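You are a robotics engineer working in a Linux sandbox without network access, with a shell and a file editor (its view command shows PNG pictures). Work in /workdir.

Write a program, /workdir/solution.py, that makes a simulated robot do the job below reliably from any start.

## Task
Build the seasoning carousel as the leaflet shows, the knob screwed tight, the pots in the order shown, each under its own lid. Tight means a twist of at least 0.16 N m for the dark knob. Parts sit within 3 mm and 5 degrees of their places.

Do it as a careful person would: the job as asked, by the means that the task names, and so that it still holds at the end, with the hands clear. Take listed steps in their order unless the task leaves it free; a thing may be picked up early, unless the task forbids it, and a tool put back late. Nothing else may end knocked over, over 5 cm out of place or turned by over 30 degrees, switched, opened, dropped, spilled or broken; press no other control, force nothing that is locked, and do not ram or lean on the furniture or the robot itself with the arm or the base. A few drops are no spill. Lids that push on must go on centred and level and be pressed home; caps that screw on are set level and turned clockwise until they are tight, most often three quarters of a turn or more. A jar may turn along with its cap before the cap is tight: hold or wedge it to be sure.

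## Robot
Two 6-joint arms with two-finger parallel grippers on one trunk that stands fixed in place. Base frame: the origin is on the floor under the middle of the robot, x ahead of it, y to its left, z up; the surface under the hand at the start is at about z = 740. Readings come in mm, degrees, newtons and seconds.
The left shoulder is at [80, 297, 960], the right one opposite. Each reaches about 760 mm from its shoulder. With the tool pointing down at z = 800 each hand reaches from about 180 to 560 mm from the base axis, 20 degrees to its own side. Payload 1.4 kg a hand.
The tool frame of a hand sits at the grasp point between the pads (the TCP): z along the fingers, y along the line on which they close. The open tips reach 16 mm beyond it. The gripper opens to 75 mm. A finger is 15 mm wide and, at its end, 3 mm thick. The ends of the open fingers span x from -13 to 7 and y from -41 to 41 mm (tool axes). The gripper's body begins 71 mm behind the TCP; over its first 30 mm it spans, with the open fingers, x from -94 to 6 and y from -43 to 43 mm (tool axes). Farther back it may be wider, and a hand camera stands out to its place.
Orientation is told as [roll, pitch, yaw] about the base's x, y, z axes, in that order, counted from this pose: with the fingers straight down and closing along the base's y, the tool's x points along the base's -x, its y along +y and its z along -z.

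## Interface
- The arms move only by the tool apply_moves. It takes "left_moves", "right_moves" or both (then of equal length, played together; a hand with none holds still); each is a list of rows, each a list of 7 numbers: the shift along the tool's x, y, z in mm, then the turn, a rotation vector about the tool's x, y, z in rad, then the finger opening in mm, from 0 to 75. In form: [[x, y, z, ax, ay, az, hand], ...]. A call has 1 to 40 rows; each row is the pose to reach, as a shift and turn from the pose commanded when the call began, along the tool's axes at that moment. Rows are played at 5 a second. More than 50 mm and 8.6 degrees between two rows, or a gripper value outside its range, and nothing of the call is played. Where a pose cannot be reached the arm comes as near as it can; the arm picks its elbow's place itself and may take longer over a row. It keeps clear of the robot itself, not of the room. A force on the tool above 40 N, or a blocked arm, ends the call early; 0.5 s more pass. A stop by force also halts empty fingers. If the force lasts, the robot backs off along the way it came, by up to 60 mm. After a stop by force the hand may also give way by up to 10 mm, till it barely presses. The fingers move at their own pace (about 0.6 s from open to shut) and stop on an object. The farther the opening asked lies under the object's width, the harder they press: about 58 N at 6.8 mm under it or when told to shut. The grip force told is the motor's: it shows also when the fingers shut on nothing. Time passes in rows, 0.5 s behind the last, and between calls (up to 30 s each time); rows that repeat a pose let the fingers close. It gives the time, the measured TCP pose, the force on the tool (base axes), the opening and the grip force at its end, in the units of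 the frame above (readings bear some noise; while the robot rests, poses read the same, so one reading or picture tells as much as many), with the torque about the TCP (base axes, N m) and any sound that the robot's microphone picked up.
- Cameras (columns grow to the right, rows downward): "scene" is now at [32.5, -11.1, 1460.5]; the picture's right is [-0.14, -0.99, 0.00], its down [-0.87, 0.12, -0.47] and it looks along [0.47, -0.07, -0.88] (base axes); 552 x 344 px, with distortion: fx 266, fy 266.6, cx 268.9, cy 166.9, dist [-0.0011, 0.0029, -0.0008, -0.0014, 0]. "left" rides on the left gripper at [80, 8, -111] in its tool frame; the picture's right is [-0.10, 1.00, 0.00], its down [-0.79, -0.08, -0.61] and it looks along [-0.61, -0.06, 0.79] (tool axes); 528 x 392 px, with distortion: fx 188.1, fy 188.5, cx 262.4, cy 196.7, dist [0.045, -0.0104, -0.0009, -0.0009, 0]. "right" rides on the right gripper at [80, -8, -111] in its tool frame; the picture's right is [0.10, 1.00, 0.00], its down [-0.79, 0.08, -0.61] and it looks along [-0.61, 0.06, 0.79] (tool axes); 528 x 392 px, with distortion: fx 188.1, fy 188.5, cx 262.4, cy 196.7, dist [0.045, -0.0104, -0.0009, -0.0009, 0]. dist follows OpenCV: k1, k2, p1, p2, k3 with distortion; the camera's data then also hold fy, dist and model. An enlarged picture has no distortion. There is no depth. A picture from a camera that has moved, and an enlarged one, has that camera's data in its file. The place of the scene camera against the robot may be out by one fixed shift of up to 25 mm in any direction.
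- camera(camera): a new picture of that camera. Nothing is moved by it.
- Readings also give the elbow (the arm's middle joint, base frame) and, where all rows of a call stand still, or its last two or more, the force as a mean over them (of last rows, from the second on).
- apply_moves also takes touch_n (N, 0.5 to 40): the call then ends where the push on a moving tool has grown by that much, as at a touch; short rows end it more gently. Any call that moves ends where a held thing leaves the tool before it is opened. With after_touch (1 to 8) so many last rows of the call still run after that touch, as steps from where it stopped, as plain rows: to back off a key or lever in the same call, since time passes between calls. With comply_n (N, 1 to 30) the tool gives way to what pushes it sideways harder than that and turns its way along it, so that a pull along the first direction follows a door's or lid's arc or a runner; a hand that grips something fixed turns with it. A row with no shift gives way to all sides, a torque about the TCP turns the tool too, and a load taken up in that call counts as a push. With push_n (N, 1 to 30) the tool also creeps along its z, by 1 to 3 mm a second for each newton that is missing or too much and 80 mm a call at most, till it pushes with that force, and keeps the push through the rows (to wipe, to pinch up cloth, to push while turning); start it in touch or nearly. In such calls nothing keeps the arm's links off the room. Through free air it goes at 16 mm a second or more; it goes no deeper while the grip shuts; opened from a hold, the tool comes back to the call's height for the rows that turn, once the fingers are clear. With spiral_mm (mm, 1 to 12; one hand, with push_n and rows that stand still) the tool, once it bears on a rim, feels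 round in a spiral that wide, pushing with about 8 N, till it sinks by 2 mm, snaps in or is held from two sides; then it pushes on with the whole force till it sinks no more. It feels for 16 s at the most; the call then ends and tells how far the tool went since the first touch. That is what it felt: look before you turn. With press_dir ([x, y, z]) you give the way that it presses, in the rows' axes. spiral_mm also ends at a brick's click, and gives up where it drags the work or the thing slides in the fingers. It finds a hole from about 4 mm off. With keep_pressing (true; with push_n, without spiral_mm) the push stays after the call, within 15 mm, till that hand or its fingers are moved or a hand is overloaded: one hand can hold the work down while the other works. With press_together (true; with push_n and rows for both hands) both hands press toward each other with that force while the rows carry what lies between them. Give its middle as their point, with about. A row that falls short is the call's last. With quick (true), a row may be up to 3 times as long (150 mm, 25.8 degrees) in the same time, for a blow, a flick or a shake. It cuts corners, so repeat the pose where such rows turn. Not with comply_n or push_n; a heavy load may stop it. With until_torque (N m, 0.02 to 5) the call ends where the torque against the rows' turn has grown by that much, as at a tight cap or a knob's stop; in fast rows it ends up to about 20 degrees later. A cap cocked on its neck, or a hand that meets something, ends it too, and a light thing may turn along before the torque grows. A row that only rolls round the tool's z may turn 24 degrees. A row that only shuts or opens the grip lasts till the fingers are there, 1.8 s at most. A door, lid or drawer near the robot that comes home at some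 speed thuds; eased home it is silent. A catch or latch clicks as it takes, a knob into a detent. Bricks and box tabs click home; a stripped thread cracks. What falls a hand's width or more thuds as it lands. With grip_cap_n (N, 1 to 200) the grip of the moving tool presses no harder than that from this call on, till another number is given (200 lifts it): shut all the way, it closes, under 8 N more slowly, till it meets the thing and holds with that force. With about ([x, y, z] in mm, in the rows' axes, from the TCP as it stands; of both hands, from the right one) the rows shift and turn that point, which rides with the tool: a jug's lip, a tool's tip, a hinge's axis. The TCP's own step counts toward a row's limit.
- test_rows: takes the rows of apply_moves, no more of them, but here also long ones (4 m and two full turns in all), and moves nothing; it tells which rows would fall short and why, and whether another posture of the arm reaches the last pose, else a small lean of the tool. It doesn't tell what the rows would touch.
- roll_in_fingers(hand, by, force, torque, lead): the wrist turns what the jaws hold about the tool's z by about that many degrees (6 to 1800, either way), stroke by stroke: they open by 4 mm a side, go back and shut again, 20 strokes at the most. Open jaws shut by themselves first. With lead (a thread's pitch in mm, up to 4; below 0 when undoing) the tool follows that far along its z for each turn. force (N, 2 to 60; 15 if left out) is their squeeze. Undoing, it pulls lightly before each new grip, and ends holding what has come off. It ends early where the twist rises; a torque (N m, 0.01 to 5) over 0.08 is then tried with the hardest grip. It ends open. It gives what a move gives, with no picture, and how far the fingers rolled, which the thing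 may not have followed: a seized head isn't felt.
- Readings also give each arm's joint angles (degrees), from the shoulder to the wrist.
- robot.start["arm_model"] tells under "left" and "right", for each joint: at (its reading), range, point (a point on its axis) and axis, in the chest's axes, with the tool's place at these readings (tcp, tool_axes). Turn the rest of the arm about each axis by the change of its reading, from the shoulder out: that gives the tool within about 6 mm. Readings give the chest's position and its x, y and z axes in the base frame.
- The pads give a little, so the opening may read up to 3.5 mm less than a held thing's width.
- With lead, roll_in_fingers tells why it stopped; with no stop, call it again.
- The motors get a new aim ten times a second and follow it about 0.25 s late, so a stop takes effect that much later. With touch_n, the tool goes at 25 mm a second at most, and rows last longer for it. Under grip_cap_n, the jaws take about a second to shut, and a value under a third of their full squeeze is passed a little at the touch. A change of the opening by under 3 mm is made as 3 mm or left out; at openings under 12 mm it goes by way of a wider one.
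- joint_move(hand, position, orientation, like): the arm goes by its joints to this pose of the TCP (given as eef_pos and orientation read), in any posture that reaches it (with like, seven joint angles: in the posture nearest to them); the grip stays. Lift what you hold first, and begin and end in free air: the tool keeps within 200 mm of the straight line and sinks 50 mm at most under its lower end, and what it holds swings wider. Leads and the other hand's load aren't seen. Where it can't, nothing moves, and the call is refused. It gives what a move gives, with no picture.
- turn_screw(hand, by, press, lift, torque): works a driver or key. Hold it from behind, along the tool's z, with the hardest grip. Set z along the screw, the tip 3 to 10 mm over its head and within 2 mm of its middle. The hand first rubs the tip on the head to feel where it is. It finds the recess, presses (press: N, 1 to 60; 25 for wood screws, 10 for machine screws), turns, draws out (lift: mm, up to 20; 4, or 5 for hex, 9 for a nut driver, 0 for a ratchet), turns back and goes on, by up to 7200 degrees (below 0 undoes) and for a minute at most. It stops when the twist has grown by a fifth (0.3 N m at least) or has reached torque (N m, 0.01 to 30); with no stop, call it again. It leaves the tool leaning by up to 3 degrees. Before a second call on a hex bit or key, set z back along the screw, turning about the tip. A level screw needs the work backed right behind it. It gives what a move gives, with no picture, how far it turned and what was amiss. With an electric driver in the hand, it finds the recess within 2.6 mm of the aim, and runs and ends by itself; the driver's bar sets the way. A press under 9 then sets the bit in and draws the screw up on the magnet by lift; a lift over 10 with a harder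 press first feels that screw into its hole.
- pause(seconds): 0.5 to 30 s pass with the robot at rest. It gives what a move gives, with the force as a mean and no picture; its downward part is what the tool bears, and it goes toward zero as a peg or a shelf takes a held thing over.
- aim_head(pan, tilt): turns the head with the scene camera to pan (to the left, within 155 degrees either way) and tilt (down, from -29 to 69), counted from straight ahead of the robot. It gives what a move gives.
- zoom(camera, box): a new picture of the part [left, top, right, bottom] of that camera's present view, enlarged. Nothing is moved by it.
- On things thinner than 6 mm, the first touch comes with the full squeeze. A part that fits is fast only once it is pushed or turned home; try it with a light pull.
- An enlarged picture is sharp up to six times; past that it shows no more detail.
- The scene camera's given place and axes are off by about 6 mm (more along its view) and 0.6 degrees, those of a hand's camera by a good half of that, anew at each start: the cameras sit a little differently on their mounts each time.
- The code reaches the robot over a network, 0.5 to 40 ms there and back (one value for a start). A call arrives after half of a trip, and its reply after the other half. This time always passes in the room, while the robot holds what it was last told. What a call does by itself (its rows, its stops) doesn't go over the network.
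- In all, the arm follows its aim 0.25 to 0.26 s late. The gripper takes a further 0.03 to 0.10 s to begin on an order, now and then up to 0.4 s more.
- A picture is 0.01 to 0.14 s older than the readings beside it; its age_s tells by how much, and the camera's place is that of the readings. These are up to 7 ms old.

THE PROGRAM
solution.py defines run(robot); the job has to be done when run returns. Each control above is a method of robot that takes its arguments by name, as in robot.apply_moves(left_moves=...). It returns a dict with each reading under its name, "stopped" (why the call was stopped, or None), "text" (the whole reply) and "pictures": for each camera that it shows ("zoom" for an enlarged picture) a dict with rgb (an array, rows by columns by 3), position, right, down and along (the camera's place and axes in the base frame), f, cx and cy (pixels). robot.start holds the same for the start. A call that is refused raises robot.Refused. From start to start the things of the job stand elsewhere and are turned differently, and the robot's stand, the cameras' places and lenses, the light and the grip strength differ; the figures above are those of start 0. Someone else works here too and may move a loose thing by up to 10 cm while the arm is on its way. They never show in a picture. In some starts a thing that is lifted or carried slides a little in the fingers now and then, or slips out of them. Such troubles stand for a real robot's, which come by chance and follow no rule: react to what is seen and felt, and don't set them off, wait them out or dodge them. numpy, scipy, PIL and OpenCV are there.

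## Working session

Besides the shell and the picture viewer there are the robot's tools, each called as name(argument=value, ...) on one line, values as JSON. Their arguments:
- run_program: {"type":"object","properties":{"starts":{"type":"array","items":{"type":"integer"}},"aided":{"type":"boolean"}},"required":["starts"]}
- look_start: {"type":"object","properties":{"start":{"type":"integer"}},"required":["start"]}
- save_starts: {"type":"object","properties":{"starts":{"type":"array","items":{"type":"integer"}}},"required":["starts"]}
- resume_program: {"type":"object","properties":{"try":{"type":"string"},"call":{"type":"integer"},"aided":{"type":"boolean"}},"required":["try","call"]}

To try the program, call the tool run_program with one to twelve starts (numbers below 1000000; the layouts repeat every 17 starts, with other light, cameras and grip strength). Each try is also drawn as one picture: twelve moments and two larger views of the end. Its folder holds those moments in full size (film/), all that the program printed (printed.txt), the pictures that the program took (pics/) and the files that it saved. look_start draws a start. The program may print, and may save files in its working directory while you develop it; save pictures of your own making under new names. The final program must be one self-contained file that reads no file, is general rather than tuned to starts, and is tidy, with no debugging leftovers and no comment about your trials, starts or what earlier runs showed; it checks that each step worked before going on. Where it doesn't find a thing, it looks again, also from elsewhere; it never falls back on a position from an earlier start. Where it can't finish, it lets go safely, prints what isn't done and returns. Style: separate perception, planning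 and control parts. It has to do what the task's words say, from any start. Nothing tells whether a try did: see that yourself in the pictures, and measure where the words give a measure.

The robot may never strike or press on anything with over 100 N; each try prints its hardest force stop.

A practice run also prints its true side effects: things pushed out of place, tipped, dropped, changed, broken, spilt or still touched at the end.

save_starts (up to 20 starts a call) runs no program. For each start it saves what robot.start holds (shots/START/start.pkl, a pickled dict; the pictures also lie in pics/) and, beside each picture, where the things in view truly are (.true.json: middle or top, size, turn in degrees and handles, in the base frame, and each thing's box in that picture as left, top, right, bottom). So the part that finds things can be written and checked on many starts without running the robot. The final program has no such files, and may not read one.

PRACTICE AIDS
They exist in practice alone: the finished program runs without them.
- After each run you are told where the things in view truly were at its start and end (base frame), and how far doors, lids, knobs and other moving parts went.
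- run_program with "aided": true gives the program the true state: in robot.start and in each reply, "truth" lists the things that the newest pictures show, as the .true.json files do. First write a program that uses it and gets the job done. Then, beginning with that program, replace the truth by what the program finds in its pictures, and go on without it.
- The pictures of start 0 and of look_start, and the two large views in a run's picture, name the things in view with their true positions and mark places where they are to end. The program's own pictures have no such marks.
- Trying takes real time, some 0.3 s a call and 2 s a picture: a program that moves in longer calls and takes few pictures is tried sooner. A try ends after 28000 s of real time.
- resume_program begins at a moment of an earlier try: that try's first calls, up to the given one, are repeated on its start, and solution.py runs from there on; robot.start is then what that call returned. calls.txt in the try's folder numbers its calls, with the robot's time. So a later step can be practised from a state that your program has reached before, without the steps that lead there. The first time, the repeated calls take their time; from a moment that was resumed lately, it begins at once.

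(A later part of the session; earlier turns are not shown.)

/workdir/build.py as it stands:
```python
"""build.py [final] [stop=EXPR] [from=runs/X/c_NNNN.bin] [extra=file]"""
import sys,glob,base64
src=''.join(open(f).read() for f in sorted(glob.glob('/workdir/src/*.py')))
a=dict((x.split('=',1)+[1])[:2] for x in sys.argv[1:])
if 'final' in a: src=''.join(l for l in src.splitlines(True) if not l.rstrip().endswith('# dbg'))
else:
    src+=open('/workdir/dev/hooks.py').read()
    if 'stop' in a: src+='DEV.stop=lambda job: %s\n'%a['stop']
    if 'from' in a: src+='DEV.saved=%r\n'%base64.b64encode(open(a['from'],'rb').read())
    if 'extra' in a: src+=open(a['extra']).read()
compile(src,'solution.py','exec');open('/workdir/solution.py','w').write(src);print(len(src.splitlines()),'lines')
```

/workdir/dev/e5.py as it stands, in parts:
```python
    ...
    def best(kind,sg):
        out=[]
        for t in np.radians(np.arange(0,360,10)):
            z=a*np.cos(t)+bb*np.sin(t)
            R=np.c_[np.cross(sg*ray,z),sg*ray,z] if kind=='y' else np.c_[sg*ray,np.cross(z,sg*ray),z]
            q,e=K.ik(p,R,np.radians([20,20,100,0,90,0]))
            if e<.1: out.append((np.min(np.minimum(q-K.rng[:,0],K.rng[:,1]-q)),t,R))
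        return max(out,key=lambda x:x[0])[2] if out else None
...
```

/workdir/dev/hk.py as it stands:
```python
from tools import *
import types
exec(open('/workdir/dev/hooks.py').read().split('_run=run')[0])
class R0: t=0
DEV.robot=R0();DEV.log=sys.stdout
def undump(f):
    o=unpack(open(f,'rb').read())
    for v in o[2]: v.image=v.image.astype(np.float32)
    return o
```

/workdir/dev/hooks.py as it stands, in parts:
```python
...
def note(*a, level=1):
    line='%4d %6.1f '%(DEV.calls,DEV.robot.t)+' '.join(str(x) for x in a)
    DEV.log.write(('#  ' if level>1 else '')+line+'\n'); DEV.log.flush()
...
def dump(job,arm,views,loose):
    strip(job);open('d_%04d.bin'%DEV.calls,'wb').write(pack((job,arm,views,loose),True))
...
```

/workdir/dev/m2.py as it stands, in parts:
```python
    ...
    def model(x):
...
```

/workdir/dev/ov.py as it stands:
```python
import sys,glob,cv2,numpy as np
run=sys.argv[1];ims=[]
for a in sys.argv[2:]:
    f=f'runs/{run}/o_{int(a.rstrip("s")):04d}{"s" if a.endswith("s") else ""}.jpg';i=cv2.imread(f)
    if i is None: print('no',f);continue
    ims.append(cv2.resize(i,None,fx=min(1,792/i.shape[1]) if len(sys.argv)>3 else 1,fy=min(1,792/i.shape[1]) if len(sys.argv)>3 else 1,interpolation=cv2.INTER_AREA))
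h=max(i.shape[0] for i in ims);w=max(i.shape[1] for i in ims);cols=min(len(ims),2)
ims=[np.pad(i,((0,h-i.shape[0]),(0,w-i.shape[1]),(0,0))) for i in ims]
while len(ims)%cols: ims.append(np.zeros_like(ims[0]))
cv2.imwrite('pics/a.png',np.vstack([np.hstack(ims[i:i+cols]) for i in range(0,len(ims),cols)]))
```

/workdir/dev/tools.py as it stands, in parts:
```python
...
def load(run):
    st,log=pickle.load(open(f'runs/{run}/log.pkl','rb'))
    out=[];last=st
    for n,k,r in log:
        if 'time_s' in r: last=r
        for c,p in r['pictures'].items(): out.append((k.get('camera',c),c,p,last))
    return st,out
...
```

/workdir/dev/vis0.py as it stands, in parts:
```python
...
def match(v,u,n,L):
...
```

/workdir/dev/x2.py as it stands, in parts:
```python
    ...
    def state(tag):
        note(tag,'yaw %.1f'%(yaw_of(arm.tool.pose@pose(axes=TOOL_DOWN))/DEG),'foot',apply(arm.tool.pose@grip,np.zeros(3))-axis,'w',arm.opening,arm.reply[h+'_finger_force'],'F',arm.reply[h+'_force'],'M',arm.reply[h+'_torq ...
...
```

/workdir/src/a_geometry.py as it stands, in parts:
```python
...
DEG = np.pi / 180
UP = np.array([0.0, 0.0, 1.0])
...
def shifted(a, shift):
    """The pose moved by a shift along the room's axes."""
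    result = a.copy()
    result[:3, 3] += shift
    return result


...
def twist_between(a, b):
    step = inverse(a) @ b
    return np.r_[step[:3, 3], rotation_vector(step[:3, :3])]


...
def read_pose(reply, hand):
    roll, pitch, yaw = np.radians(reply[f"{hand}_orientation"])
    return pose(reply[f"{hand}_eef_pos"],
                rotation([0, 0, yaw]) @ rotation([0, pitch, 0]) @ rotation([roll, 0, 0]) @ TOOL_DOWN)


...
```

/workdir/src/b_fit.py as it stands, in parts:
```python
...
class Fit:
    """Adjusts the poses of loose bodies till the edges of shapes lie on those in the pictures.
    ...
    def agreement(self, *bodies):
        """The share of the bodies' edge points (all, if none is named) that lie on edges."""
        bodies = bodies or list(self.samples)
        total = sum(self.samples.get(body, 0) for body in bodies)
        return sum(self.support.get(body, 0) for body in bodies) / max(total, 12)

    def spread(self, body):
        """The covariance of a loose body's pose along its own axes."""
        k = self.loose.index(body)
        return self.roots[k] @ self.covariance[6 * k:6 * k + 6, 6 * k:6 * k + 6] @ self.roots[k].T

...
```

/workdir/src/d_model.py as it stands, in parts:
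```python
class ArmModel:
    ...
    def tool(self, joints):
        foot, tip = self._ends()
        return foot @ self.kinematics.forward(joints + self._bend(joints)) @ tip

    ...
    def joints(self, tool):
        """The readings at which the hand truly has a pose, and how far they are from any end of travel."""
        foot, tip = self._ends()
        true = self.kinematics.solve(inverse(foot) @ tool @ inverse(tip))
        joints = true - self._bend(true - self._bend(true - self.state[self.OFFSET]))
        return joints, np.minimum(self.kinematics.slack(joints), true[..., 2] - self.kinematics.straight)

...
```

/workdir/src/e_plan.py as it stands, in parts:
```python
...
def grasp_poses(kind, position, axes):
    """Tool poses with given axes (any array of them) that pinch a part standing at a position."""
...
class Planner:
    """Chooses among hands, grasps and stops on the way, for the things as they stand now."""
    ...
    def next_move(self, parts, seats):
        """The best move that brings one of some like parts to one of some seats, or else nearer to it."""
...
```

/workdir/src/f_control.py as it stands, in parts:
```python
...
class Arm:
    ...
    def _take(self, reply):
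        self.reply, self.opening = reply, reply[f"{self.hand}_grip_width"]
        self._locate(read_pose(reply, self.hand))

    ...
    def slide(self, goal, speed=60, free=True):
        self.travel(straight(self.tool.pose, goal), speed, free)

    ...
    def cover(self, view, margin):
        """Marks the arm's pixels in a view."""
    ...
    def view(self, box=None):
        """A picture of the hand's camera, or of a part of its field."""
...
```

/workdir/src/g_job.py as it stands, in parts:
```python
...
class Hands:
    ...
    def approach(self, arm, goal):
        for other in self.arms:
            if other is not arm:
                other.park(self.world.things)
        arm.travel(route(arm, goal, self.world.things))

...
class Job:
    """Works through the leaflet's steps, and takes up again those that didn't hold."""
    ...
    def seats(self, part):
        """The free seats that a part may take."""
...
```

```bash
cd /workdir && python dev/ov.py 020_start36 69 95 && cp pics/a.png pics/b.png && grep -v '^#' runs/020_start37/log.txt | awk '$1>=640 && $1<=690' | cut -c1-260; ls runs/020_start37/o_06[5]*
```

```text
 646 1001.7 loose
 646 1001.7 verify red pot 88 0.92 True red 0.37 0.76
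 646 1001.7 verify yellow pot 97 0.92 True yellow 0.38 0.90
 646 1001.7 verify blue pot 98 0.92 True blue 0.18 0.74
 646 1001.7 verify green pot 91 0.90 True yellow 0.38 0.69
 646 1001.7 survey, lost [] missing []
 646 1001.7 MOVE green lid right cost 0.0 0/21 30/21 [ 373.52 -300.64  740.  ] -> [560.86 -49.81 812.77]
 648 1008.2 look 0.69 357 |  0.00 [ 0.02 -0.87  0.63  0.08  0.04  0.31] | green lid 0.84 [-0.8   0.47  0.   -0.   -0.    0.  ]
 651 1011.4 look 0.70 356 |  0.00 [-0.05 -0.42 -0.06  0.02 -0.04  0.17] | green lid 0.73 [-0.24 -0.32  0.    0.   -0.   -0.  ]
 655 1016.9 grasp off [ 0.44 -0.18  0.4 ]
 656 1018.0 width 13.6 37.2
 658 1021.9 look 0.23 162 |  0.00 [ 0.48 -2.41 -0.25  0.04 -0.    0.21] | green lid 0.85 [ 0.98 -2.7   0.94 -0.15 -0.56 -0.22] | green pot 0.35 [ -5.44 -19.35  -0.03  -0.03   0.03 -17.52] | platter 0.18 [  0.08   0.02  -0.01  -0.03  -0.   -17.52]
 658 1021.9 TROUBLE the right camera doesn't show what it should
 660 1027.3 look 0.22 120 |  0.00 [-1.09 -2.26 -0.68  0.05 -0.03  0.31] | green lid 0.96 [ 2.38 -2.28  1.27 -0.08  0.12 -0.31]
 674 1035.3 loose
 674 1035.3 verify blue pot 98 0.94 True blue 0.18 0.73
 674 1035.3 verify red pot 89 0.90 True red 0.36 0.75
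 674 1035.3 verify yellow pot 98 0.90 True yellow 0.38 0.90
 674 1035.3 verify green pot 91 0.90 True yellow 0.38 0.69
 674 1035.3 survey, lost ['green lid'] missing []
 674 1035.3 MOVE green lid right cost 0.0 10/21 30/21 [ 468.77 -250.25  740.  ] -> [560.44 -49.41 812.77]
 676 1044.4 look 0.75 401 |  0.00 [-0.34 -2.38  0.16  0.16 -0.01  0.29] | green lid 0.71 [-0.43 -0.46  0.    0.   -0.    0.  ]
 678 1046.3 look 0.74 381 |  0.00 [ 0.08 -0.3  -0.06  0.06  0.05  0.02] | green lid 0.67 [-1.19  0.31  0.   -0.   -0.    0.  ]
 683 1053.4 grasp off [ 0.15 -0.76 -1.  ]
 684 1054.6 width 13.6 44.9
 686 1057.9 look 0.26 186 |  0.00 [-0.12 -0.43 -0.08  0.02 -0.    0.04] | green lid 0.92 [ 3.23 -0.38  1.56 -0.23 -0.15 -0.04] | green pot 0.21 [ -4.6  -17.51  -0.01  -0.     0.02 -15.8 ] | platter 0.27 [  0.07   0.12   0.01  -0.02   0.01 -15.8 ]
 686 1057.9 TROUBLE the right camera doesn't show what it should
 688 1063.5 look 0.42 230 |  0.00 [-4.87 -0.01 -1.92 -0.08 -0.07 -0.  ] | green lid 0.73 [ 6.59  1.08  4.88 -0.16  0.94  0.03]
runs/020_start37/o_0651.jpg
runs/020_start37/o_0658.jpg
```

View /workdir/pics/b.png

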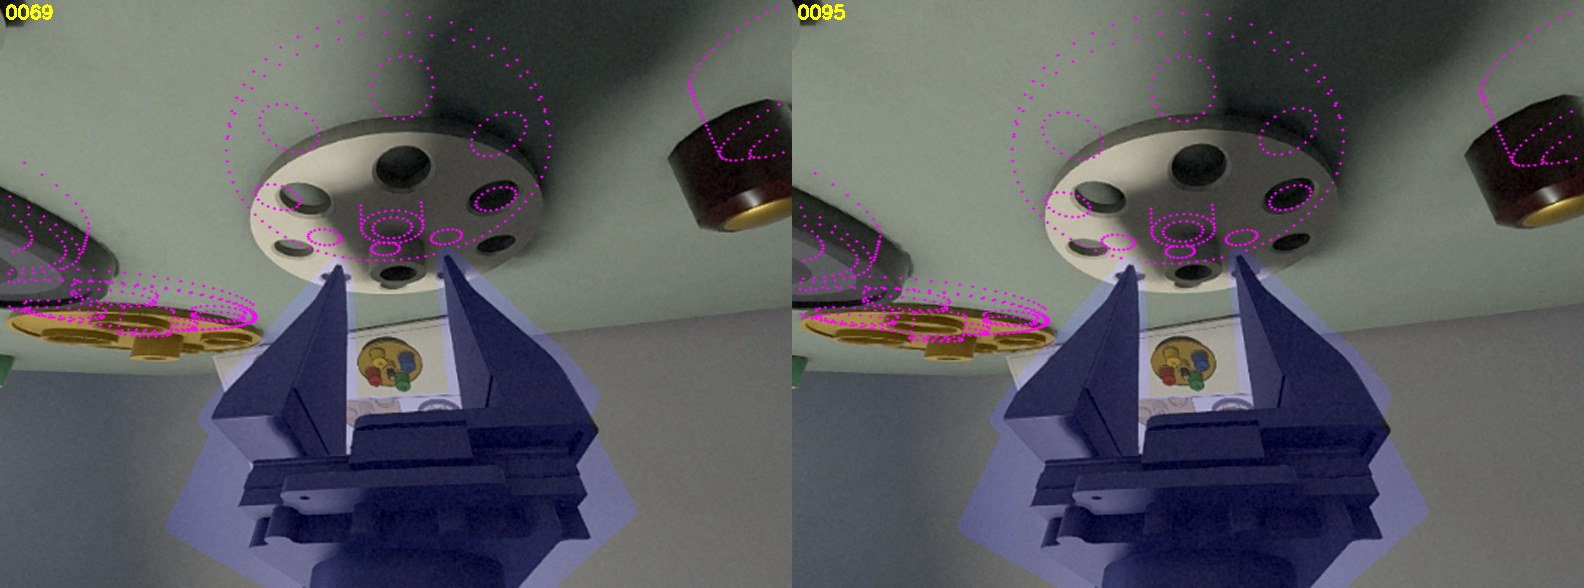

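```bash
cd /workdir && awk '$1=="#" && $2>=66 && $2<=70' runs/020_start36/log.txt | cut -c1-260; sed -n 60,72p runs/020_start36/calls.txt | cut -c1-200; cat > dev/t24.py <<'E'
from hk import *
job,arm,views,loose=undump('runs/020_start36/d_0069.bin');w=job.world
print('joints',arm.joints/DEG,'reply',arm.reply['left_joint angles'],'straight',arm.kinematics.straight/DEG)
print('limits',arm.kinematics.limits.T/DEG)
print('told',read_pose(arm.reply,'left')[:3,3],'tool',arm.tool.position, 'cmd',arm.command[:3,3])
m=arm.model
for n in 'OFFSET GAIN SAG FOOT TOOL NEAR'.split():
    s=getattr(m,n);k=1/DEG if n in('OFFSET','SAG') else 1
    print(n,m.state[s]*k,np.sqrt(np.diag(m.covariance))[s]*k)
print('spread',np.sqrt(np.diag(m.spread(arm.joints)))/np.r_[1,1,1,DEG,DEG,DEG])
print('mount',twist_between(arm.told_mount,arm.camera.local)/np.r_[1,1,1,DEG,DEG,DEG])
t0=arm.tool.local.copy()
for sh in itertools.product((-30,-15,0,15,30),(0,),(-30,-15,0,15,30)):
    arm.tool.local=shifted(t0,sh)
    f=Fit(views,w.things,{arm.tool:[15,15,15,.05,.05,.05]},reaches=(24,16,12,9,6,4,3,2,2))
    if f.agreement()>.5: print(sh,'%.2f'%f.agreement(),arm.tool.position-t0[:3,3],twist_between(t0,arm.tool.local)/np.r_[1,1,1,DEG,DEG,DEG])
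E
OMP_NUM_THREADS=1 python dev/t24.py; python dev/ov.py 020_start37 658 660 686 688
```

```text
#    67  111.0 checkpoint
#    68  119.2 follow left 22 miss [ 0.06 -0.09 -0.48  0.22  0.28 -0.24] sides [ 1.  1. -1.  1. -1. -1.] lead [ 0.31  0.99 -1.13  0.93 -0.38 -0.42] F [-18.9, 4.4, 0.1]
#    70  124.7 follow left 22 miss [-0.26  0.01  0.01 -0.09 -0.25 -0.14] sides [-1.  1. -1.  1.  1.  1.] lead [-0.38  0.38 -0.68  0.57  0.32  0.33] F [0.3, -3.5, -3.5]
60 111.0 s zoom
61 111.0 s zoom
62 111.1 s zoom
63 111.1 s zoom
64 111.1 s zoom
65 111.1 s zoom
66 111.1 s zoom
67 111.2 s zoom
68 119.2 s apply_moves
69 119.2 s camera
70 124.7 s apply_moves
71 124.7 s zoom
72 124.7 s zoom
joints [11.93 67.55 43.53 27.74 83.51 -3.76] reply [11.9, 67.7, 0.0, 43.5, 27.7, 83.4, -3.7] straight 13.768021864931116
limits [[-148.  -88.    2.  -88.    2. -118.]
 [ 173.  118.  175.   88.  178.  118.]]
told [681.9 152.9 818.3] tool [671.79 168.46 799.84] cmd [679.81 149.01 813.06]
OFFSET [ 0.25  0.8   0.72  3.53  1.75 -2.34] [0.98 1.14 1.46 1.39 0.4  0.48]
GAIN [-0.01 -0.   -0.01 -0.    0.   -0.01] [0.01 0.01 0.01 0.01 0.01 0.01]
SAG [ 0.    0.02  0.07  0.29 -0.02 -0.  ] [0.   0.09 0.19 0.41 0.49 0.5 ]
FOOT [10.9   7.75  3.61 -0.   -0.01 -0.  ] [2.93 2.51 6.61 0.01 0.01 0.02]
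TOOL [-0.1   0.24 -0.19  0.   -0.    0.  ] [0.98 0.98 0.97 0.01 0.01 0.01]
NEAR [ 0.  0. -0.  0. -0.  0.] [0.82 2.28 0.82 0.   0.   0.  ]
spread [2.48 2.77 2.06 0.21 0.32 0.25]
mount [ 0.17 -0.65  8.29 -0.    0.01  0.08]
(-15, 0, -30) 0.86 [-15.03   5.21 -18.6 ] [23.77 -0.13  5.83  0.1   3.12 -0.31]
(-15, 0, -15) 0.85 [-15.02   5.23 -18.6 ] [23.77 -0.11  5.83  0.11  3.11 -0.32]
(0, 0, -30) 0.86 [-15.03   5.21 -18.6 ] [23.77 -0.13  5.83  0.1   3.12 -0.31]
```

View /workdir/pics/a.png

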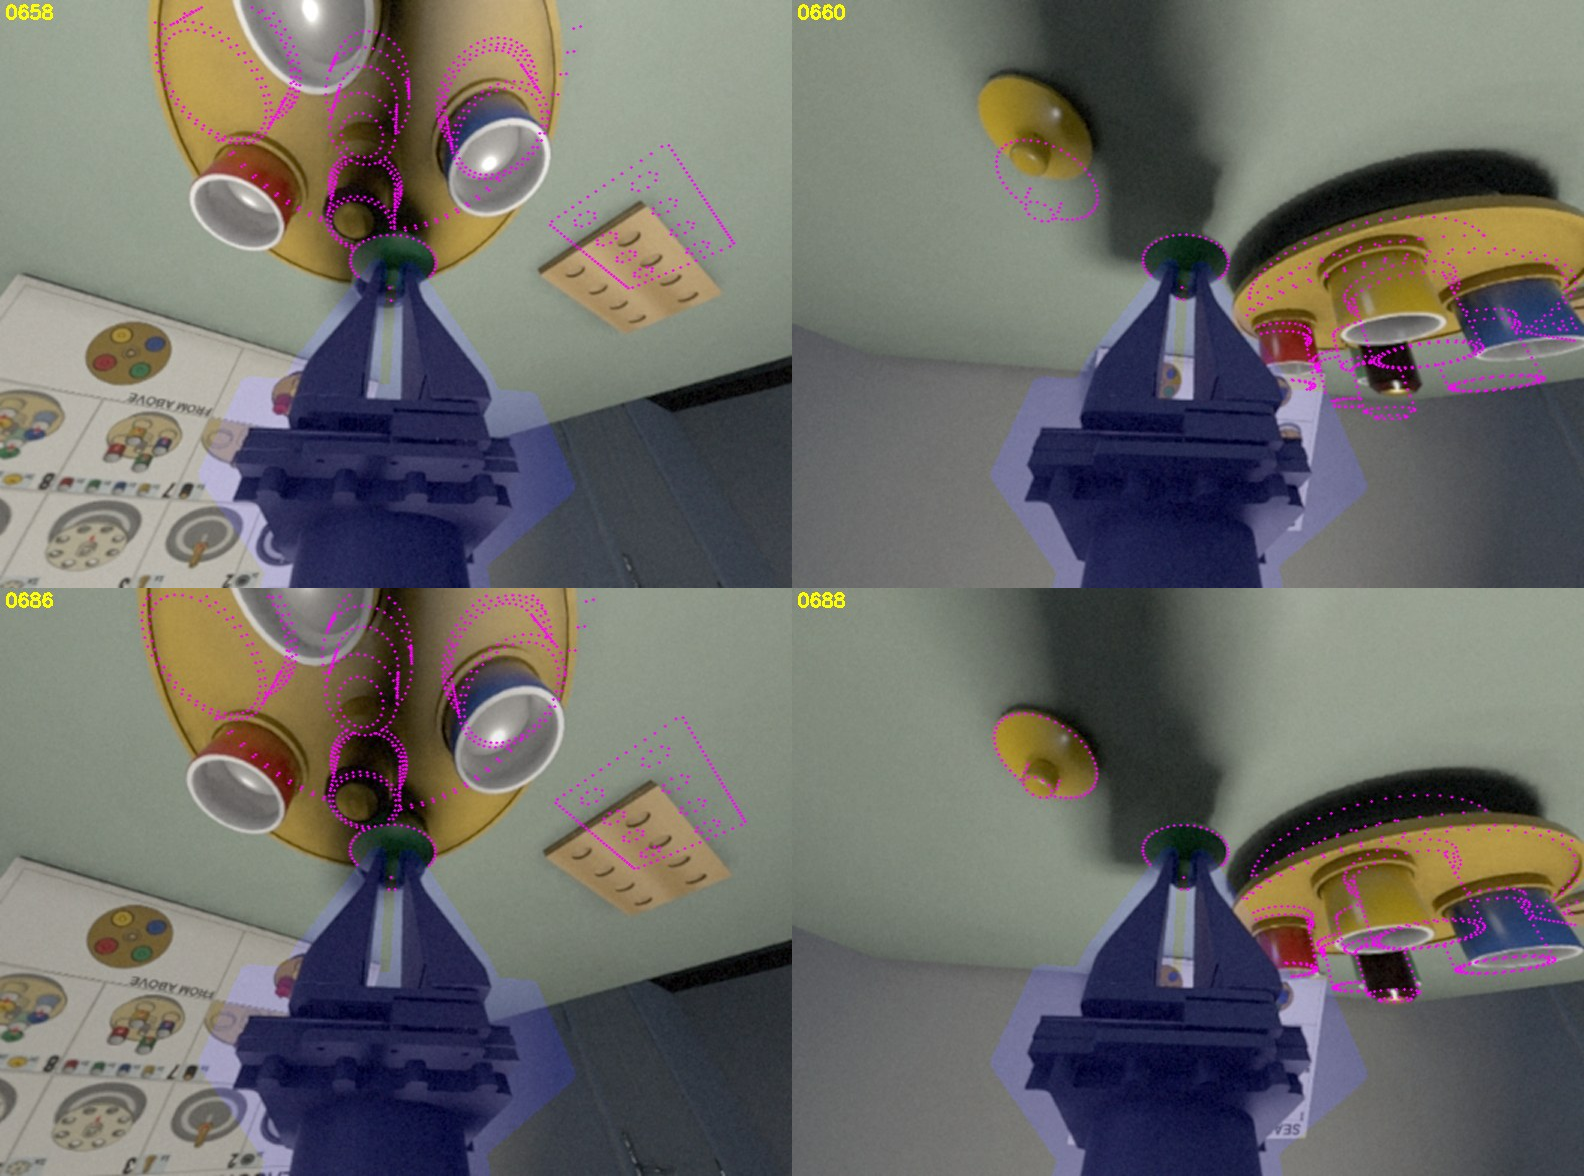

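```bash
cd /workdir && ls runs/020_start37/pics | wc -l; ls runs/020_start37/pics | sed -n 1,8p; python - <<'E'
import json,glob,numpy as np
for r in ('020_start36','020_start37','020_start38','020_start39','020_start34','020_start35'):
    A={}
    for f in sorted(glob.glob('runs/%s/pics/*.json'%r)):
        if 'true' in f: continue
        j=json.load(open(f));A.setdefault(f.split('_')[-1],[]).append(j.get('age_s'))
    print(r,{k:(len(v),min(x or 0 for x in v),max(x or 0 for x in v)) for k,v in A.items()})
print(j)
E
awk '$1=="#" && $2>=655 && $2<=660' runs/020_start37/log.txt | cut -c1-260; awk '$1=="#" && $2>=684 && $2<=688' runs/020_start37/log.txt | cut -c1-260; sed -n 655,662p runs/020_start37/calls.txt
cat > dev/t25.py <<'E'
from hk import *
import pickle
def moves(run):
    M=[];f=open('runs/%s/moves.pkl'%run,'rb')
    while 1:
        try:M.append(pickle.load(f))
        except EOFError:break
    L=[l.split() for l in open('runs/%s/log.txt'%run) if ' follow ' in l]
    assert len(L)==len(M)
    return {int(l[1]):m for l,m in zip(L,M)}
if __name__=='__main__':
  for run,c in (('020_start36',68),('020_start37',657),('020_start37',659),('020_start37',687)):
    m=moves(run)[c];print(run,c,'before',m[3]/DEG);print(m[5][-9:]/DEG);print('end',m[7]/DEG)
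E
OMP_NUM_THREADS=1 python dev/t25.py
```

```text
700
000_left.json
000_left.png
000_right.json
000_right.png
000_scene.json
000_scene.png
004_scene.json
004_scene.png
020_start36 {'left.json': (17, 0.02, 0.051), 'right.json': (10, 0.024, 0.049), 'scene.json': (2, 0.029, 0.048), 'zoom.json': (143, 0.019, 0.052)}
020_start37 {'left.json': (40, 0.023, 0.055), 'right.json': (101, 0.019, 0.052), 'scene.json': (2, 0.027, 0.047), 'zoom.json': (207, 0.021, 0.054)}
020_start38 {'left.json': (141, 0.022, 0.054), 'right.json': (35, 0.02, 0.051), 'scene.json': (2, 0.018, 0.035), 'zoom.json': (207, 0.016, 0.05)}
020_start39 {'left.json': (70, 0.017, 0.05), 'right.json': (85, 0.012, 0.045), 'scene.json': (2, 0.02, 0.039), 'zoom.json': (208, 0.013, 0.046)}
020_start34 {'left.json': (66, 0.015, 0.047), 'right.json': (70, 0.017, 0.05), 'scene.json': (2, 0.032, 0.046), 'zoom.json': (137, 0.017, 0.049)}
020_start35 {'left.json': (74, 0.083, 0.115), 'right.json': (204, 0.079, 0.112), 'scene.json': (2, 0.088, 0.092), 'zoom.json': (192, 0.08, 0.113)}
{'position': [447.6, -45.7, 916.5], 'right': [-0.606, 0.7941, -0.0471], 'down': [0.3319, 0.3061, 0.8923], 'along': [0.7229, 0.5251, -0.449], 'f': 188.1, 'cx': 262.4, 'cy': 196.7, 'fy': 188.5, 'dist': [0.045, -0.0104, -0.0009, -0.0009, 0], 'model': 'radial', 'age_s': 0.099}
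#   655 1016.9 follow right 3 miss [ 0.07  0.   -0.    0.11  0.09  0.12] sides [-0.95  1.    0.32 -1.    0.63  1.  ] lead [-0.06  0.84 -0.13 -0.41  0.18  0.52] F [-0.4, 0.2, 2.7]
#   657 1021.9 follow right 17 miss [-0.3   4.32 -6.62  4.33  0.08  0.06] sides [ 1.  1. -1.  1. -1. -1.] lead [ 0.18  5.55 -5.47  4.9  -0.67 -0.24] F [-4.7, -3.8, 2.4]
#   659 1027.3 follow right 13 miss [0.04 0.08 0.54 0.18 0.2  0.03] sides [-1.  1.  1. -1. -1.  1.] lead [-0.3   0.98  0.66 -0.38 -0.48  0.49] F [0.7, 0.8, 1.6]
#   685 1057.9 follow right 13 miss [ 0.    1.87 -2.06  3.43  0.23  0.11] sides [ 1.  1. -1. -1. -1. -1.] lead [ 0.04  3.07 -0.91  2.84 -0.28 -0.39] F [-2.5, -3.4, 2.4]
#   687 1063.5 follow right 13 miss [ 0.24 -0.16  1.18 -0.39 -0.17 -0.08] sides [-1.  1.  1. -1. -1.  1.] lead [-0.17  0.7   1.52 -1.01 -0.5   0.32] F [1.0, 0.4, 2.5]
655 1016.9 s apply_moves
656 1018.0 s apply_moves
657 1021.9 s apply_moves
658 1022.0 s camera
659 1027.3 s apply_moves
660 1027.3 s camera
661 1028.5 s apply_moves
662 1029.6 s apply_moves
020_start36 68 before [-82.53  -2.59 101.84  75.33  89.19   0.99]
[[  1.5   21.64 104.17  25.04  85.54  -1.77]
 [  4.05  28.14  98.02  22.58  85.16  -2.21]
 [  6.22  34.92  90.76  20.94  84.76  -2.63]
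 [  8.08  42.1   82.16  20.24  84.35  -3.05]
 [  9.69  49.89  71.79  21.96  83.91  -3.44]
 [ 11.1   58.83  58.58  24.07  83.46  -3.82]
 [ 11.96  66.04  45.85  28.09  83.14  -4.07]
 [ 12.17  68.58  42.63  28.41  83.07  -4.13]
 [ 12.17  68.58  42.63  28.41  83.07  -4.13]]
end [11.86 67.59 43.76 27.48 83.45 -3.7 ]
020_start37 657 before [ -0.54  15.13 141.89  -1.02  90.53   2.31]
[[17.57 25.1  98.88 36.03 89.32  1.19]
 [19.8  30.5  90.67 39.5  89.23  0.95]
 [21.31 34.04 81.27 45.86 89.15  0.74]
 [23.07 40.14 70.18 51.48 89.05  0.48]
 [24.73 47.9  57.17 57.39 88.96  0.2 ]
 [26.23 58.59 38.17 66.38 88.87 -0.08]
 [27.11 70.09 17.6  75.88 88.82 -0.26]
 [27.74 72.88 15.34 77.46 88.78 -0.4 ]
 [27.74 72.88 15.34 77.46 88.78 -0.4 ]]
end [27.56 67.33 20.8  72.57 89.45 -0.16]
020_start37 659 before [27.61 66.31 22.72 71.52 89.35 -0.07]
[[ 18.46  32.79  81.56  42.38  88.56  -0.61]
 [ 16.32  29.93  89.65  36.71  88.54  -0.69]
 [ 13.94  27.27  96.55  32.03  88.51  -0.78]
 [ 12.06  26.92 102.88  25.71  88.49  -0.85]
 [  9.07  24.42 108.56  22.03  88.44  -1.  ]
 [  5.81  22.29 113.73  18.48  88.39  -1.17]
 [  5.71  26.38 115.46  14.53  88.39  -1.17]
 [  5.72  27.67 116.19  12.51  88.39  -0.43]
 [  5.72  27.67 116.19  12.51  88.39  -0.43]]
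end [  6.01  26.69 115.53  12.89  88.88  -0.92]
020_start37 687 before [27.4  68.07 19.53 71.54 89.22  0.01]
[[ 18.36  33.05  81.35  41.67  88.83  -0.73]
 [ 16.27  30.19  89.54  36.04  88.82  -0.81]
 [ 13.9   27.44  96.49  31.53  88.81  -0.91]
 [ 12.05  27.07 102.88  25.24  88.79  -0.98]
 [  9.05  24.51 108.63  21.71  88.76  -1.14]
 [  5.81  22.32 113.85  18.33  88.72  -1.32]
 [  5.66  26.31 115.64  14.38  88.72  -1.31]
 [  5.67  27.62 116.37  12.33  88.73  -0.48]
 [  5.67  27.62 116.37  12.33  88.73  -0.48]]
end [  5.84  26.92 114.85  13.34  89.23  -0.81]
```

```bash
cd /workdir && cat > dev/t26.py <<'E'
from hk import *
for run,c in (('020_start36',69),('020_start36',82),('020_start37',658),('020_start37',660),('020_start37',686),('020_start37',688),('020_start37',328),('020_start39',310),('020_start38',721),('020_start39',670)):
    job,arm,views,loose=undump('runs/%s/d_%04d.bin'%(run,c));w=job.world
    t0=arm.tool.local.copy();best=(0,)
    if c in (660,688):
        search_spin
    things=[b for b in w.things if b is not arm.held]
    for d in itertools.product((-4,0,4),(-8,-4,0,4,8),(-4,0,4)):
        arm.tool.local=arm.model.tool(arm.joints+np.radians([0,*d,0,0]))
        f=Fit(views[:1],things,{arm.tool:[15,15,15,.05,.05,.05]},reaches=(16,12,8,5,3,2))
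        if f.agreement()>best[0]: best=(f.agreement(),arm.tool.local.copy())
        if best[0]>.7:break
    print(run,c,'%.2f'%best[0],'joints',arm.joints/DEG,'shift',best[1][:3,3]-t0[:3,3],'turn',twist_between(t0,best[1])[3:]/DEG,'dq',(arm.model.joints(best[1])[0]-arm.joints)/DEG,flush=True)
E
OMP_NUM_THREADS=1 timeout 550 python dev/t26.py
```

```text
020_start36 69 0.86 joints [11.93 67.55 43.53 27.74 83.51 -3.76] shift [-15.03   5.22 -18.6 ] turn [ 0.11  3.12 -0.31] dq [-0.13 -0.38  3.87 -0.3   0.15 -0.06]
020_start36 82 0.85 joints [12.   66.98 44.58 27.27 83.71 -3.95] shift [-14.     4.84 -17.64] turn [ 0.11  3.   -0.28] dq [-0.12 -0.17  3.27 -0.04  0.15 -0.05]
020_start37 658 0.74 joints [27.61 66.31 22.72 71.52 89.35 -0.07] shift [-19.03 -13.4  -29.  ] turn [-0.14  5.92  0.3 ] dq [-0.29 -2.66 11.67 -3.07  0.06 -0.12]
020_start37 660 0.41 joints [  6.02  26.61 115.66  12.82  88.79  -0.83] shift [20.17  1.57 11.09] turn [-2.03  1.62 -0.78] dq [-0.83  3.39 -8.92  7.33 -2.21 -1.65]
020_start37 686 0.69 joints [27.4  68.07 19.53 71.54 89.22  0.01] shift [-21.5  -13.96 -29.48] turn [0.03 5.88 0.27] dq [-0.17 -5.25 16.78 -5.64  0.24 -0.03]
020_start37 688 0.40 joints [  5.81  26.81 115.09  13.22  89.1   -0.75] shift [5.79 2.43 5.85] turn [ 1.61 -0.35  2.7 ] dq [ 0.67  0.07 -1.68  1.22  1.87  3.31]
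020_start37 328 0.75 joints [ 6.33 69.45 39.26 36.69 82.94 -8.7 ] shift [-4.56 -2.97 -6.37] turn [0.2  0.71 0.46] dq [-0.18 -0.79  2.81 -1.32  0.25  0.22]
020_start39 310 0.73 joints [12.67 74.1  35.9  32.71 84.67 -4.81] shift [-2.99 -1.13 -4.31] turn [-0.2   0.35  0.08] dq [-0.09 -0.69  2.19 -1.13 -0.22 -0.03]
020_start38 721 0.71 joints [22.5  70.29 20.23 74.49 89.09  0.98] shift [-5.39  1.82 -7.04] turn [0.9  1.43 4.93] dq [ 0.18 -1.34  4.29 -1.52 -0.89 -4.79]
020_start39 670 0.74 joints [26.69 73.25 15.27 78.87 88.89 -1.08] shift [13.77  6.41 17.3 ] turn [ 0.25 -3.14  0.25] dq [-0.08 -1.2  -0.91 -1.03  0.11  0.26]
```

```bash
cd /workdir && cat > dev/x4.py <<'E'
def build(job):
    w=job.world;move=Planner(job.arms,w.things).next_move([w.cage],job.seats(w.cage));arm=move.arm
    goal=shifted(grasp_poses('cage',w.cage.position,move.pick),UP*36);arm.grip=50
    def series(tag,n=4):
        for k in range(n):
            v=arm.view();arm.cover(v,2);t0=arm.tool.local.copy();dump(job,arm,[v],{})
            note(tag,k,arm.joints/DEG,arm.reply['left_joint angles'],arm.reply['left_force'],arm.reply['left_elbow'])
            arm._take(job.robot.pause(seconds=0.5*2**k))
    job.hands.approach(arm,goal);series('fast')
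    arm.slide(shifted(goal,(0,0,10)));series('up',1)
    arm.slide(goal);series('down',1)
    arm.slide(shifted(goal,(-30,5,0)));series('in',1)
    arm.slide(goal);series('out',1)
    arm.slide(shifted(goal,(-100,20,30)),40);series('in100',1)
    arm.slide(goal,40);series('out100',2)
Job.build=build
E
python build.py from=runs/020_start36/c_0067.bin extra=dev/x4.py
```

```text
2087 lines
```

resume_program(try="020_start36", call=67)

```text
start 36: the program ran to its end; ended at 148 s after 29 calls; force stops 0; side effects: none; picture: runs/021_start36/film.png
truly, at the start (base frame, mm): brass bush middle [392.0, 20.0, 766.0], turned 109.0 degrees; ball cage middle [687.0, 155.0, 752.0], turned 18.0 degrees; steel ball middle [352.0, 83.0, 750.0], turned -128.0 degrees; steel ball middle [358.0, 231.0, 750.0], turned -20.0 degrees; steel ball middle [457.0, 107.0, 750.0], turned 94.0 degrees; steel ball middle [548.0, 117.0, 750.0], turned 70.0 degrees; steel ball middle [401.0, 229.0, 750.0], turned 18.0 degrees; steel ball middle [449.0, 415.0, 750.0], turned 44.0 degrees; steel ball middle [481.0, 348.0, 750.0], turned 88.0 degrees; gold platter middle [740.0, -167.0, 756.0], turned -89.0 degrees; red pot middle [600.0, -344.0, 761.0], turned -26.0 degrees; red lid middle [425.0, -205.0, 754.0], turned 74.0 degrees; green pot middle [698.0, -484.0, 761.0], turned 169.0 degrees; green lid middle [546.0, -542.0, 754.0], turned -152.0 degrees; blue pot middle [340.0, -307.0, 761.0], turned 3.0 degrees; blue lid middle [492.0, -333.0, 754.0], turned -65.0 degrees
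truly, at the end (base frame, mm): brass bush middle [555.0, -50.0, 778.0], turned 101.0 degrees; ball cage middle [687.0, 155.0, 752.0], turned 18.0 degrees; steel ball middle [352.0, 83.0, 750.0], turned -128.0 degrees; steel ball middle [358.0, 231.0, 750.0], turned -20.0 degrees; steel ball middle [457.0, 107.0, 750.0], turned 94.0 degrees; steel ball middle [401.0, 229.0, 750.0], turned 18.0 degrees; gold platter middle [740.0, -167.0, 756.0], turned -89.0 degrees; red pot middle [600.0, -344.0, 761.0], turned -26.0 degrees; red lid middle [425.0, -205.0, 754.0], turned 74.0 degrees; green pot middle [698.0, -484.0, 761.0], turned 169.0 degrees; green lid middle [546.0, -542.0, 754.0], turned -152.0 degrees; blue pot middle [340.0, -307.0, 761.0], turned 3.0 degrees; blue lid middle [492.0, -333.0, 754.0], turned -65.0 degrees; yellow pot middle [560.0, -213.0, 761.0], turned 163.0 degrees; yellow lid middle [447.0, -475.0, 754.0], turned 36.0 degrees; dark knob middle [684.0, 291.0, 757.0], turned -109.0 degrees
calls 96 pics 11 cpu 1
```

```bash
cd /workdir && cut -c1-220 runs/021_start36/log.txt; cat > dev/t27.py <<'E'
from hk import *
import glob
for f in sorted(glob.glob('runs/%s/d_*.bin'%sys.argv[1])):
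    job,arm,views,loose=undump(f);w=job.world
    t0=arm.tool.local.copy();best=(0,)
    things=[b for b in w.things if b is not arm.held]
    for d in (0,3,-3,6):
        arm.tool.local=arm.model.tool(arm.joints+np.radians([0,0,d,0,0,0]))
        ft=Fit(views[:1],things,{arm.tool:[15,15,15,.05,.05,.05]},reaches=(16,12,8,5,3,2))
        if ft.agreement()>best[0]: best=(ft.agreement(),arm.tool.local.copy())
        if best[0]>.7:break
    print(f[-8:],'%.2f'%best[0],'joints',arm.joints/DEG,'shift',best[1][:3,3]-t0[:3,3],'turn',twist_between(t0,best[1])[3:]/DEG,'dq',(arm.model.joints(best[1])[0]-arm.joints)/DEG,flush=True)
E
OMP_NUM_THREADS=1 python dev/t27.py 021_start36
```

```text
#    68  116.5 follow left 22 miss [ 0.04  0.33 -0.88  0.21  0.21 -0.33] sides [ 1.  1. -1.  1. -1. -1.] lead [ 0.29  1.41 -1.53  0.92 -0.46 -0.51] F [-18.0, 4.1, 0.3]
  69  116.5 fast 0 [11.94 67.13 43.85 27.83 83.64 -3.67] [11.9, 67.1, 0.0, 44.0, 27.6, 83.6, -3.6] [-18.0, 4.1, 0.3] [317.8, 245.8, 1062.9]
  71  117.6 fast 1 [11.94 67.04 43.48 27.73 83.63 -3.67] [11.9, 67.1, 0.0, 43.4, 27.7, 83.6, -3.6] [-16.1, 2.4, -1.7] [317.8, 245.8, 1062.9]
  73  119.2 fast 2 [11.95 67.06 43.42 27.76 83.62 -3.67] [11.9, 67.2, 0.0, 43.4, 27.7, 83.6, -3.6] [-16.8, 3.5, -0.9] [318.0, 245.9, 1062.1]
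  75  121.7 fast 3 [11.97 67.12 43.29 27.79 83.62 -3.67] [11.9, 67.2, 0.0, 43.3, 27.7, 83.5, -3.6] [-15.9, 3.4, -0.8] [318.0, 245.9, 1062.1]
#    77  127.6 follow left 4 miss [-0.03  0.12  0.29 -0.64 -0.17 -0.09] sides [ 0.77 -1.   -1.    1.    1.   -1.  ] lead [ 0.23 -1.27 -0.44  0.13  0.37 -0.53] F [0.0, 0.0, -2.0]
  78  127.6 up 0 [12.01 66.75 41.63 30.26 83.99 -3.9 ] [11.9, 66.8, 0.0, 41.7, 30.2, 83.9, -3.9] [0.0, 0.0, -2.0] [317.0, 246.1, 1063.9]
#    80  130.1 follow left 4 miss [-0.05 -0.3  -0.73  0.76  0.25  0.04] sides [ 0.76  1.    1.   -1.   -1.   -1.  ] lead [ 0.21  0.89 -0.34  0.14 -0.3  -0.43] F [-14.3, 2.2, 0.5]
  81  130.1 down 0 [12.02 67.87 43.5  27.39 83.57 -4.05] [12.0, 67.9, 0.0, 43.6, 27.3, 83.5, -4.0] [-14.3, 2.2, 0.5] [318.9, 245.1, 1059.1]
#    83  132.9 follow left 6 miss [-0.09 -0.09  0.32 -0.16 -0.18  0.01] sides [ 1. -1.  1. -1.  1.  1.] lead [ 0.2  -1.4   0.61 -0.61  0.27  0.4 ] F [8.7, -1.1, -1.9]
  84  132.9 in 0 [12.22 57.61 62.31 18.6  84.08 -3.85] [12.2, 57.7, 0.0, 62.3, 18.5, 84.0, -3.8] [8.7, -1.1, -1.9] [298.0, 249.1, 1101.0]
#    86  135.7 follow left 6 miss [ 0.09 -0.17 -0.87  0.17  0.13  0.11] sides [-1.  1. -1.  1. -1. -1.] lead [-0.08  0.94 -1.56  0.87 -0.35 -0.35] F [-14.9, 2.1, -0.6]
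  87  135.7 out 0 [11.91 67.46 44.16 27.54 83.71 -4.08] [11.8, 67.5, 0.0, 44.3, 27.5, 83.6, -4.1] [-14.9, 2.1, -0.6] [318.0, 246.0, 1061.0]
#    89  140.5 follow left 16 miss [-0.06 -0.    0.26 -0.32  0.05 -0.02] sides [ 1. -1.  1. -1.  1.  1.] lead [ 0.2  -1.22  0.59 -0.81  0.45  0.42] F [6.4, -0.9, -1.5]
  90  140.5 in100 0 [12.26 38.76 89.95 10.12 83.92 -3.76] [12.2, 38.9, 0.0, 89.9, 10.0, 83.8, -3.7] [6.4, -0.9, -1.5] [241.0, 261.0, 1166.0]
#    92  145.3 follow left 16 miss [ 0.03  0.01 -0.68  0.42  0.03  0.02] sides [-1.  1. -1.  1. -1. -1.] lead [-0.1   1.08 -1.35  1.04 -0.35 -0.38] F [-13.3, 2.9, -0.1]
  93  145.3 out100 0 [11.96 67.48 43.63 27.59 83.74 -3.98] [11.9, 67.5, 0.0, 43.8, 27.5, 83.7, -4.0] [-13.3, 2.9, -0.1] [318.2, 246.0, 1061.0]
  95  146.4 out100 1 [11.96 67.5  43.58 27.61 83.74 -3.98] [11.9, 67.5, 0.0, 43.7, 27.5, 83.7, -4.0] [-13.6, 4.0, -1.6] [318.2, 246.0, 1061.0]
0069.bin 0.85 joints [11.94 67.13 43.85 27.83 83.64 -3.67] shift [-15.1    5.04 -18.56] turn [ 0.14  3.23 -0.33] dq [-0.12 -0.26  3.57 -0.02  0.13 -0.04]
0071.bin 0.86 joints [11.94 67.04 43.48 27.73 83.63 -3.67] shift [-1.39  2.25  3.56] turn [-0.25 -0.26 -0.01] dq [-0.13 -1.38  2.02 -0.91  0.15 -0.08]
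0073.bin 0.85 joints [11.95 67.06 43.42 27.76 83.62 -3.67] shift [-1.48  2.21  3.51] turn [-0.27 -0.29 -0.  ] dq [-0.12 -1.45  2.2  -1.04  0.18 -0.07]
0075.bin 0.85 joints [11.97 67.12 43.29 27.79 83.62 -3.67] shift [-1.57  2.24  3.58] turn [-0.26 -0.26 -0.01] dq [-0.12 -1.46  2.2  -1.    0.15 -0.07]
0078.bin 0.85 joints [12.01 66.75 41.63 30.26 83.99 -3.9 ] shift [-3.17  1.85  0.99] turn [-0.04 -0.13 -0.01] dq [-0.11 -1.72  3.24 -1.63 -0.04 -0.07]
0081.bin 0.86 joints [12.02 67.87 43.5  27.39 83.57 -4.05] shift [-1.79  1.68  3.51] turn [-0.23 -0.25  0.02] dq [-0.07 -1.48  2.26 -1.03  0.16 -0.05]
0084.bin 0.86 joints [12.22 57.61 62.31 18.6  84.08 -3.85] shift [1.38 0.72 0.65] turn [-0.03 -0.11  0.06] dq [-0.1   0.17 -0.44  0.17 -0.04 -0.13]
0087.bin 0.86 joints [11.91 67.46 44.16 27.54 83.71 -4.08] shift [-2.34 -1.09  2.69] turn [-0.06 -0.15  0.22] dq [ 0.2  -1.23  1.9  -0.82  0.16 -0.05]
0090.bin 0.84 joints [12.26 38.76 89.95 10.12 83.92 -3.76] shift [ 2.29  0.52 -1.77] turn [ 0.05 -0.13  0.13] dq [-0.13  0.52 -0.41 -0.23 -0.14 -0.23]
0093.bin 0.87 joints [11.96 67.48 43.63 27.59 83.74 -3.98] shift [-2.23 -0.69  3.26] turn [-0.07 -0.25  0.19] dq [ 0.15 -1.41  2.16 -1.01  0.13 -0.05]
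0095.bin 0.86 joints [11.96 67.5  43.58 27.61 83.74 -3.98] shift [-2.3  -0.67  3.19] turn [-0.08 -0.26  0.19] dq [ 0.15 -1.45  2.26 -1.08  0.13 -0.05]
```

```bash
cd /workdir && cat > dev/t28.py <<'E'
from t25 import *
import re,glob
rows=[]
for r in range(34,40):
    run='020_start%d'%r;M=moves(run)
    for l in open('runs/%s/log.txt'%run):
        m=re.match(r'\s*(\d+)\s+\S+ look (\S+) \d+ \|\s+\S+ \[(.*?)\]',l)
        if not m: continue
        c=int(m[1]);tw=np.array(m[3].split(),float)
        if c-1 in M and len(M[c-1][5])>6:
            q=np.vstack([M[c-1][4],M[c-1][5]]);v=np.diff(q,axis=0)/DEG*5
            k=np.abs(v[-6:,2]).argmax();j=np.abs(v[:,2]).argmax()
            rows.append((v[-6:,2][k],v[j,2],float(m[2]),tw[0],tw[2],tw[4],np.abs(v[-6:]).max(0)[[0,1,3,4,5]].max(),r,c))
R=np.array(rows);R=R[np.argsort(R[:,0])]
for lo,hi in zip((-200,-80,-60,-50,-40,-30,-20,-10,0,10,20,30,40,50,60),(-80,-60,-50,-40,-30,-20,-10,0,10,20,30,40,50,60,200)):
    s=R[(R[:,0]>=lo)&(R[:,0]<hi)]
    if len(s): print(lo,hi,len(s),'fail %.2f'%(s[:,2]<.55).mean(),'dx mean %.1f sd %.1f'%(s[s[:,2]>.55,3].mean(),s[s[:,2]>.55,3].std()),'dz %.1f %.1f'%(s[s[:,2]>.55,4].mean(),s[s[:,2]>.55,4].std()),'other',s[:,6].max().round())
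print(R[(R[:,2]<.55)&(np.abs(R[:,0])<50)])
E
cd dev && cd .. && OMP_NUM_THREADS=1 python dev/t28.py 2>&1 | grep -v Warn | cut -c1-150 | head -70; grep -n "longer\|speed\|slow" runs/021_start36/printed.txt | head
```

```text
-200 -80 38 fail 0.79 dx mean 0.1 sd 1.0 dz 0.4 0.4 other 70.0
-80 -60 48 fail 0.38 dx mean -0.3 sd 1.2 dz -0.3 0.8 other 48.0
-60 -50 31 fail 0.03 dx mean 0.5 sd 1.1 dz 0.1 0.8 other 42.0
-50 -40 21 fail 0.00 dx mean -0.3 sd 0.4 dz -0.3 0.5 other 41.0
-40 -30 44 fail 0.20 dx mean -0.4 sd 0.8 dz 0.0 0.6 other 53.0
-30 -20 73 fail 0.05 dx mean -0.7 sd 0.8 dz 0.1 0.4 other 49.0
-20 -10 35 fail 0.00 dx mean -0.6 sd 0.7 dz 0.3 0.4 other 48.0
-10 0 7 fail 0.00 dx mean -0.7 sd 0.9 dz -0.3 0.7 other 45.0
0 10 2 fail 0.00 dx mean 0.3 sd 0.2 dz 0.5 0.2 other 45.0
10 20 32 fail 0.03 dx mean -0.6 sd 1.3 dz 0.3 1.3 other 44.0
20 30 11 fail 0.00 dx mean -1.8 sd 1.9 dz 1.4 1.6 other 42.0
30 40 30 fail 0.53 dx mean -1.4 sd 2.3 dz -0.0 0.9 other 56.0
40 50 15 fail 0.60 dx mean 0.1 sd 0.4 dz -0.3 0.6 other 35.0
50 60 4 fail 0.25 dx mean -0.2 sd 0.3 dz -0.4 0.1 other 40.0
60 200 2 fail 0.00 dx mean -0.2 sd 0.1 dz -0.1 0.1 other 41.0
[[ -36.16  -36.16    0.      0.      0.      0.     27.26   34.    675.  ]
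 [ -35.84  -35.84    0.      0.      0.      0.     26.85   34.    729.  ]
 [ -35.    -35.      0.      0.      0.      0.     27.13   35.   1476.  ]
 [ -34.59  -34.59    0.      0.      0.      0.     26.52   35.   1448.  ]
 [ -34.56  -34.56    0.      0.      0.      0.     26.8    34.    738.  ]
 [ -34.14  -34.14    0.      0.      0.      0.     26.3    34.    766.  ]
 [ -32.31  -32.31    0.45   -0.72   -0.42   -0.14   18.62   37.    262.  ]
 [ -31.07  -31.07    0.      0.      0.      0.     23.24   34.    705.  ]
 [ -30.75  -30.75    0.      0.      0.      0.     23.29   34.    757.  ]
 [ -29.23  -29.23    0.      0.      0.      0.     23.12   35.   1439.  ]
 [ -29.01  -29.01    0.      0.      0.      0.     22.82   35.   1467.  ]
 [ -24.2  -307.97    0.      0.      0.      0.     40.79   34.    710.  ]
 [ -24.12 -307.92    0.      0.      0.      0.     40.     34.    680.  ]
 [  19.23 -300.28    0.      0.      0.      0.     33.77   34.    682.  ]
 [  31.64   97.91    0.22   -1.09   -0.68   -0.03   31.6    37.    660.  ]
 [  31.73   99.18    0.24   -0.32   -0.56   -0.05   31.04   37.    741.  ]
 [  31.99   96.76    0.42   -4.87   -1.92   -0.07   31.43   37.    688.  ]
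 [  32.     99.96    0.25   -0.9    -1.35    0.02   31.56   37.    798.  ]
 [  32.03  111.16    0.44   -0.6    -0.25   -0.03   32.1    37.    936.  ]
 [  32.04  101.98    0.21   -0.82   -1.52   -0.06   31.79   37.    715.  ]
 [  32.07  108.22    0.44   -1.91   -0.26   -0.06   31.75   37.    880.  ]
 [  32.24  106.25    0.47   -0.8    -0.12    0.02   32.16   37.    909.  ]
 [  32.36  108.14    0.46   -1.49   -0.27   -0.01   32.2    37.    852.  ]
 [  32.96   82.34    0.44   -0.37   -0.73    0.05   33.08   37.    825.  ]
 [  35.03  121.      0.48   -0.6    -0.58   -0.01   35.22   37.    769.  ]
 [  38.46  109.91    0.2    -0.25    0.12   -0.01   33.65   38.    778.  ]
 [  39.16  130.98    0.5    -0.57   -0.45   -0.02   23.64   39.    698.  ]
 [  39.81  117.36    0.25   -1.02   -0.25   -0.05   35.11   38.    892.  ]
 [  39.81  109.9     0.29   -0.07    0.11    0.01   34.99   38.    804.  ]
 [  39.98  117.24    0.26    0.58    0.56    0.04   35.47   38.    751.  ]
 [  40.24  113.14    0.25   -0.62    0.11   -0.01   35.17   38.    833.  ]
 [  40.66  136.87    0.5    -0.53   -0.45   -0.06   24.37   39.    672.  ]
 [  40.97  138.65    0.5    -0.41   -0.49   -0.03   24.59   39.    774.  ]
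 [  41.43  125.03    0.49   -0.49   -0.47   -0.08   24.76   39.    858.  ]
 [  42.    121.1     0.5    -0.35   -0.51   -0.06   25.1    39.    829.  ]
 [  42.1   122.75    0.47   -0.61   -0.42   -0.04   25.15   39.    749.  ]
 [  44.24  141.36    0.46   -0.52   -0.35   -0.06   26.23   39.    724.  ]
 [  45.47  154.92    0.48   -0.2    -0.25   -0.01   26.86   39.    915.  ]
 [  46.53  141.97    0.46   -0.42   -0.24   -0.01   27.4    39.    942.  ]]
```

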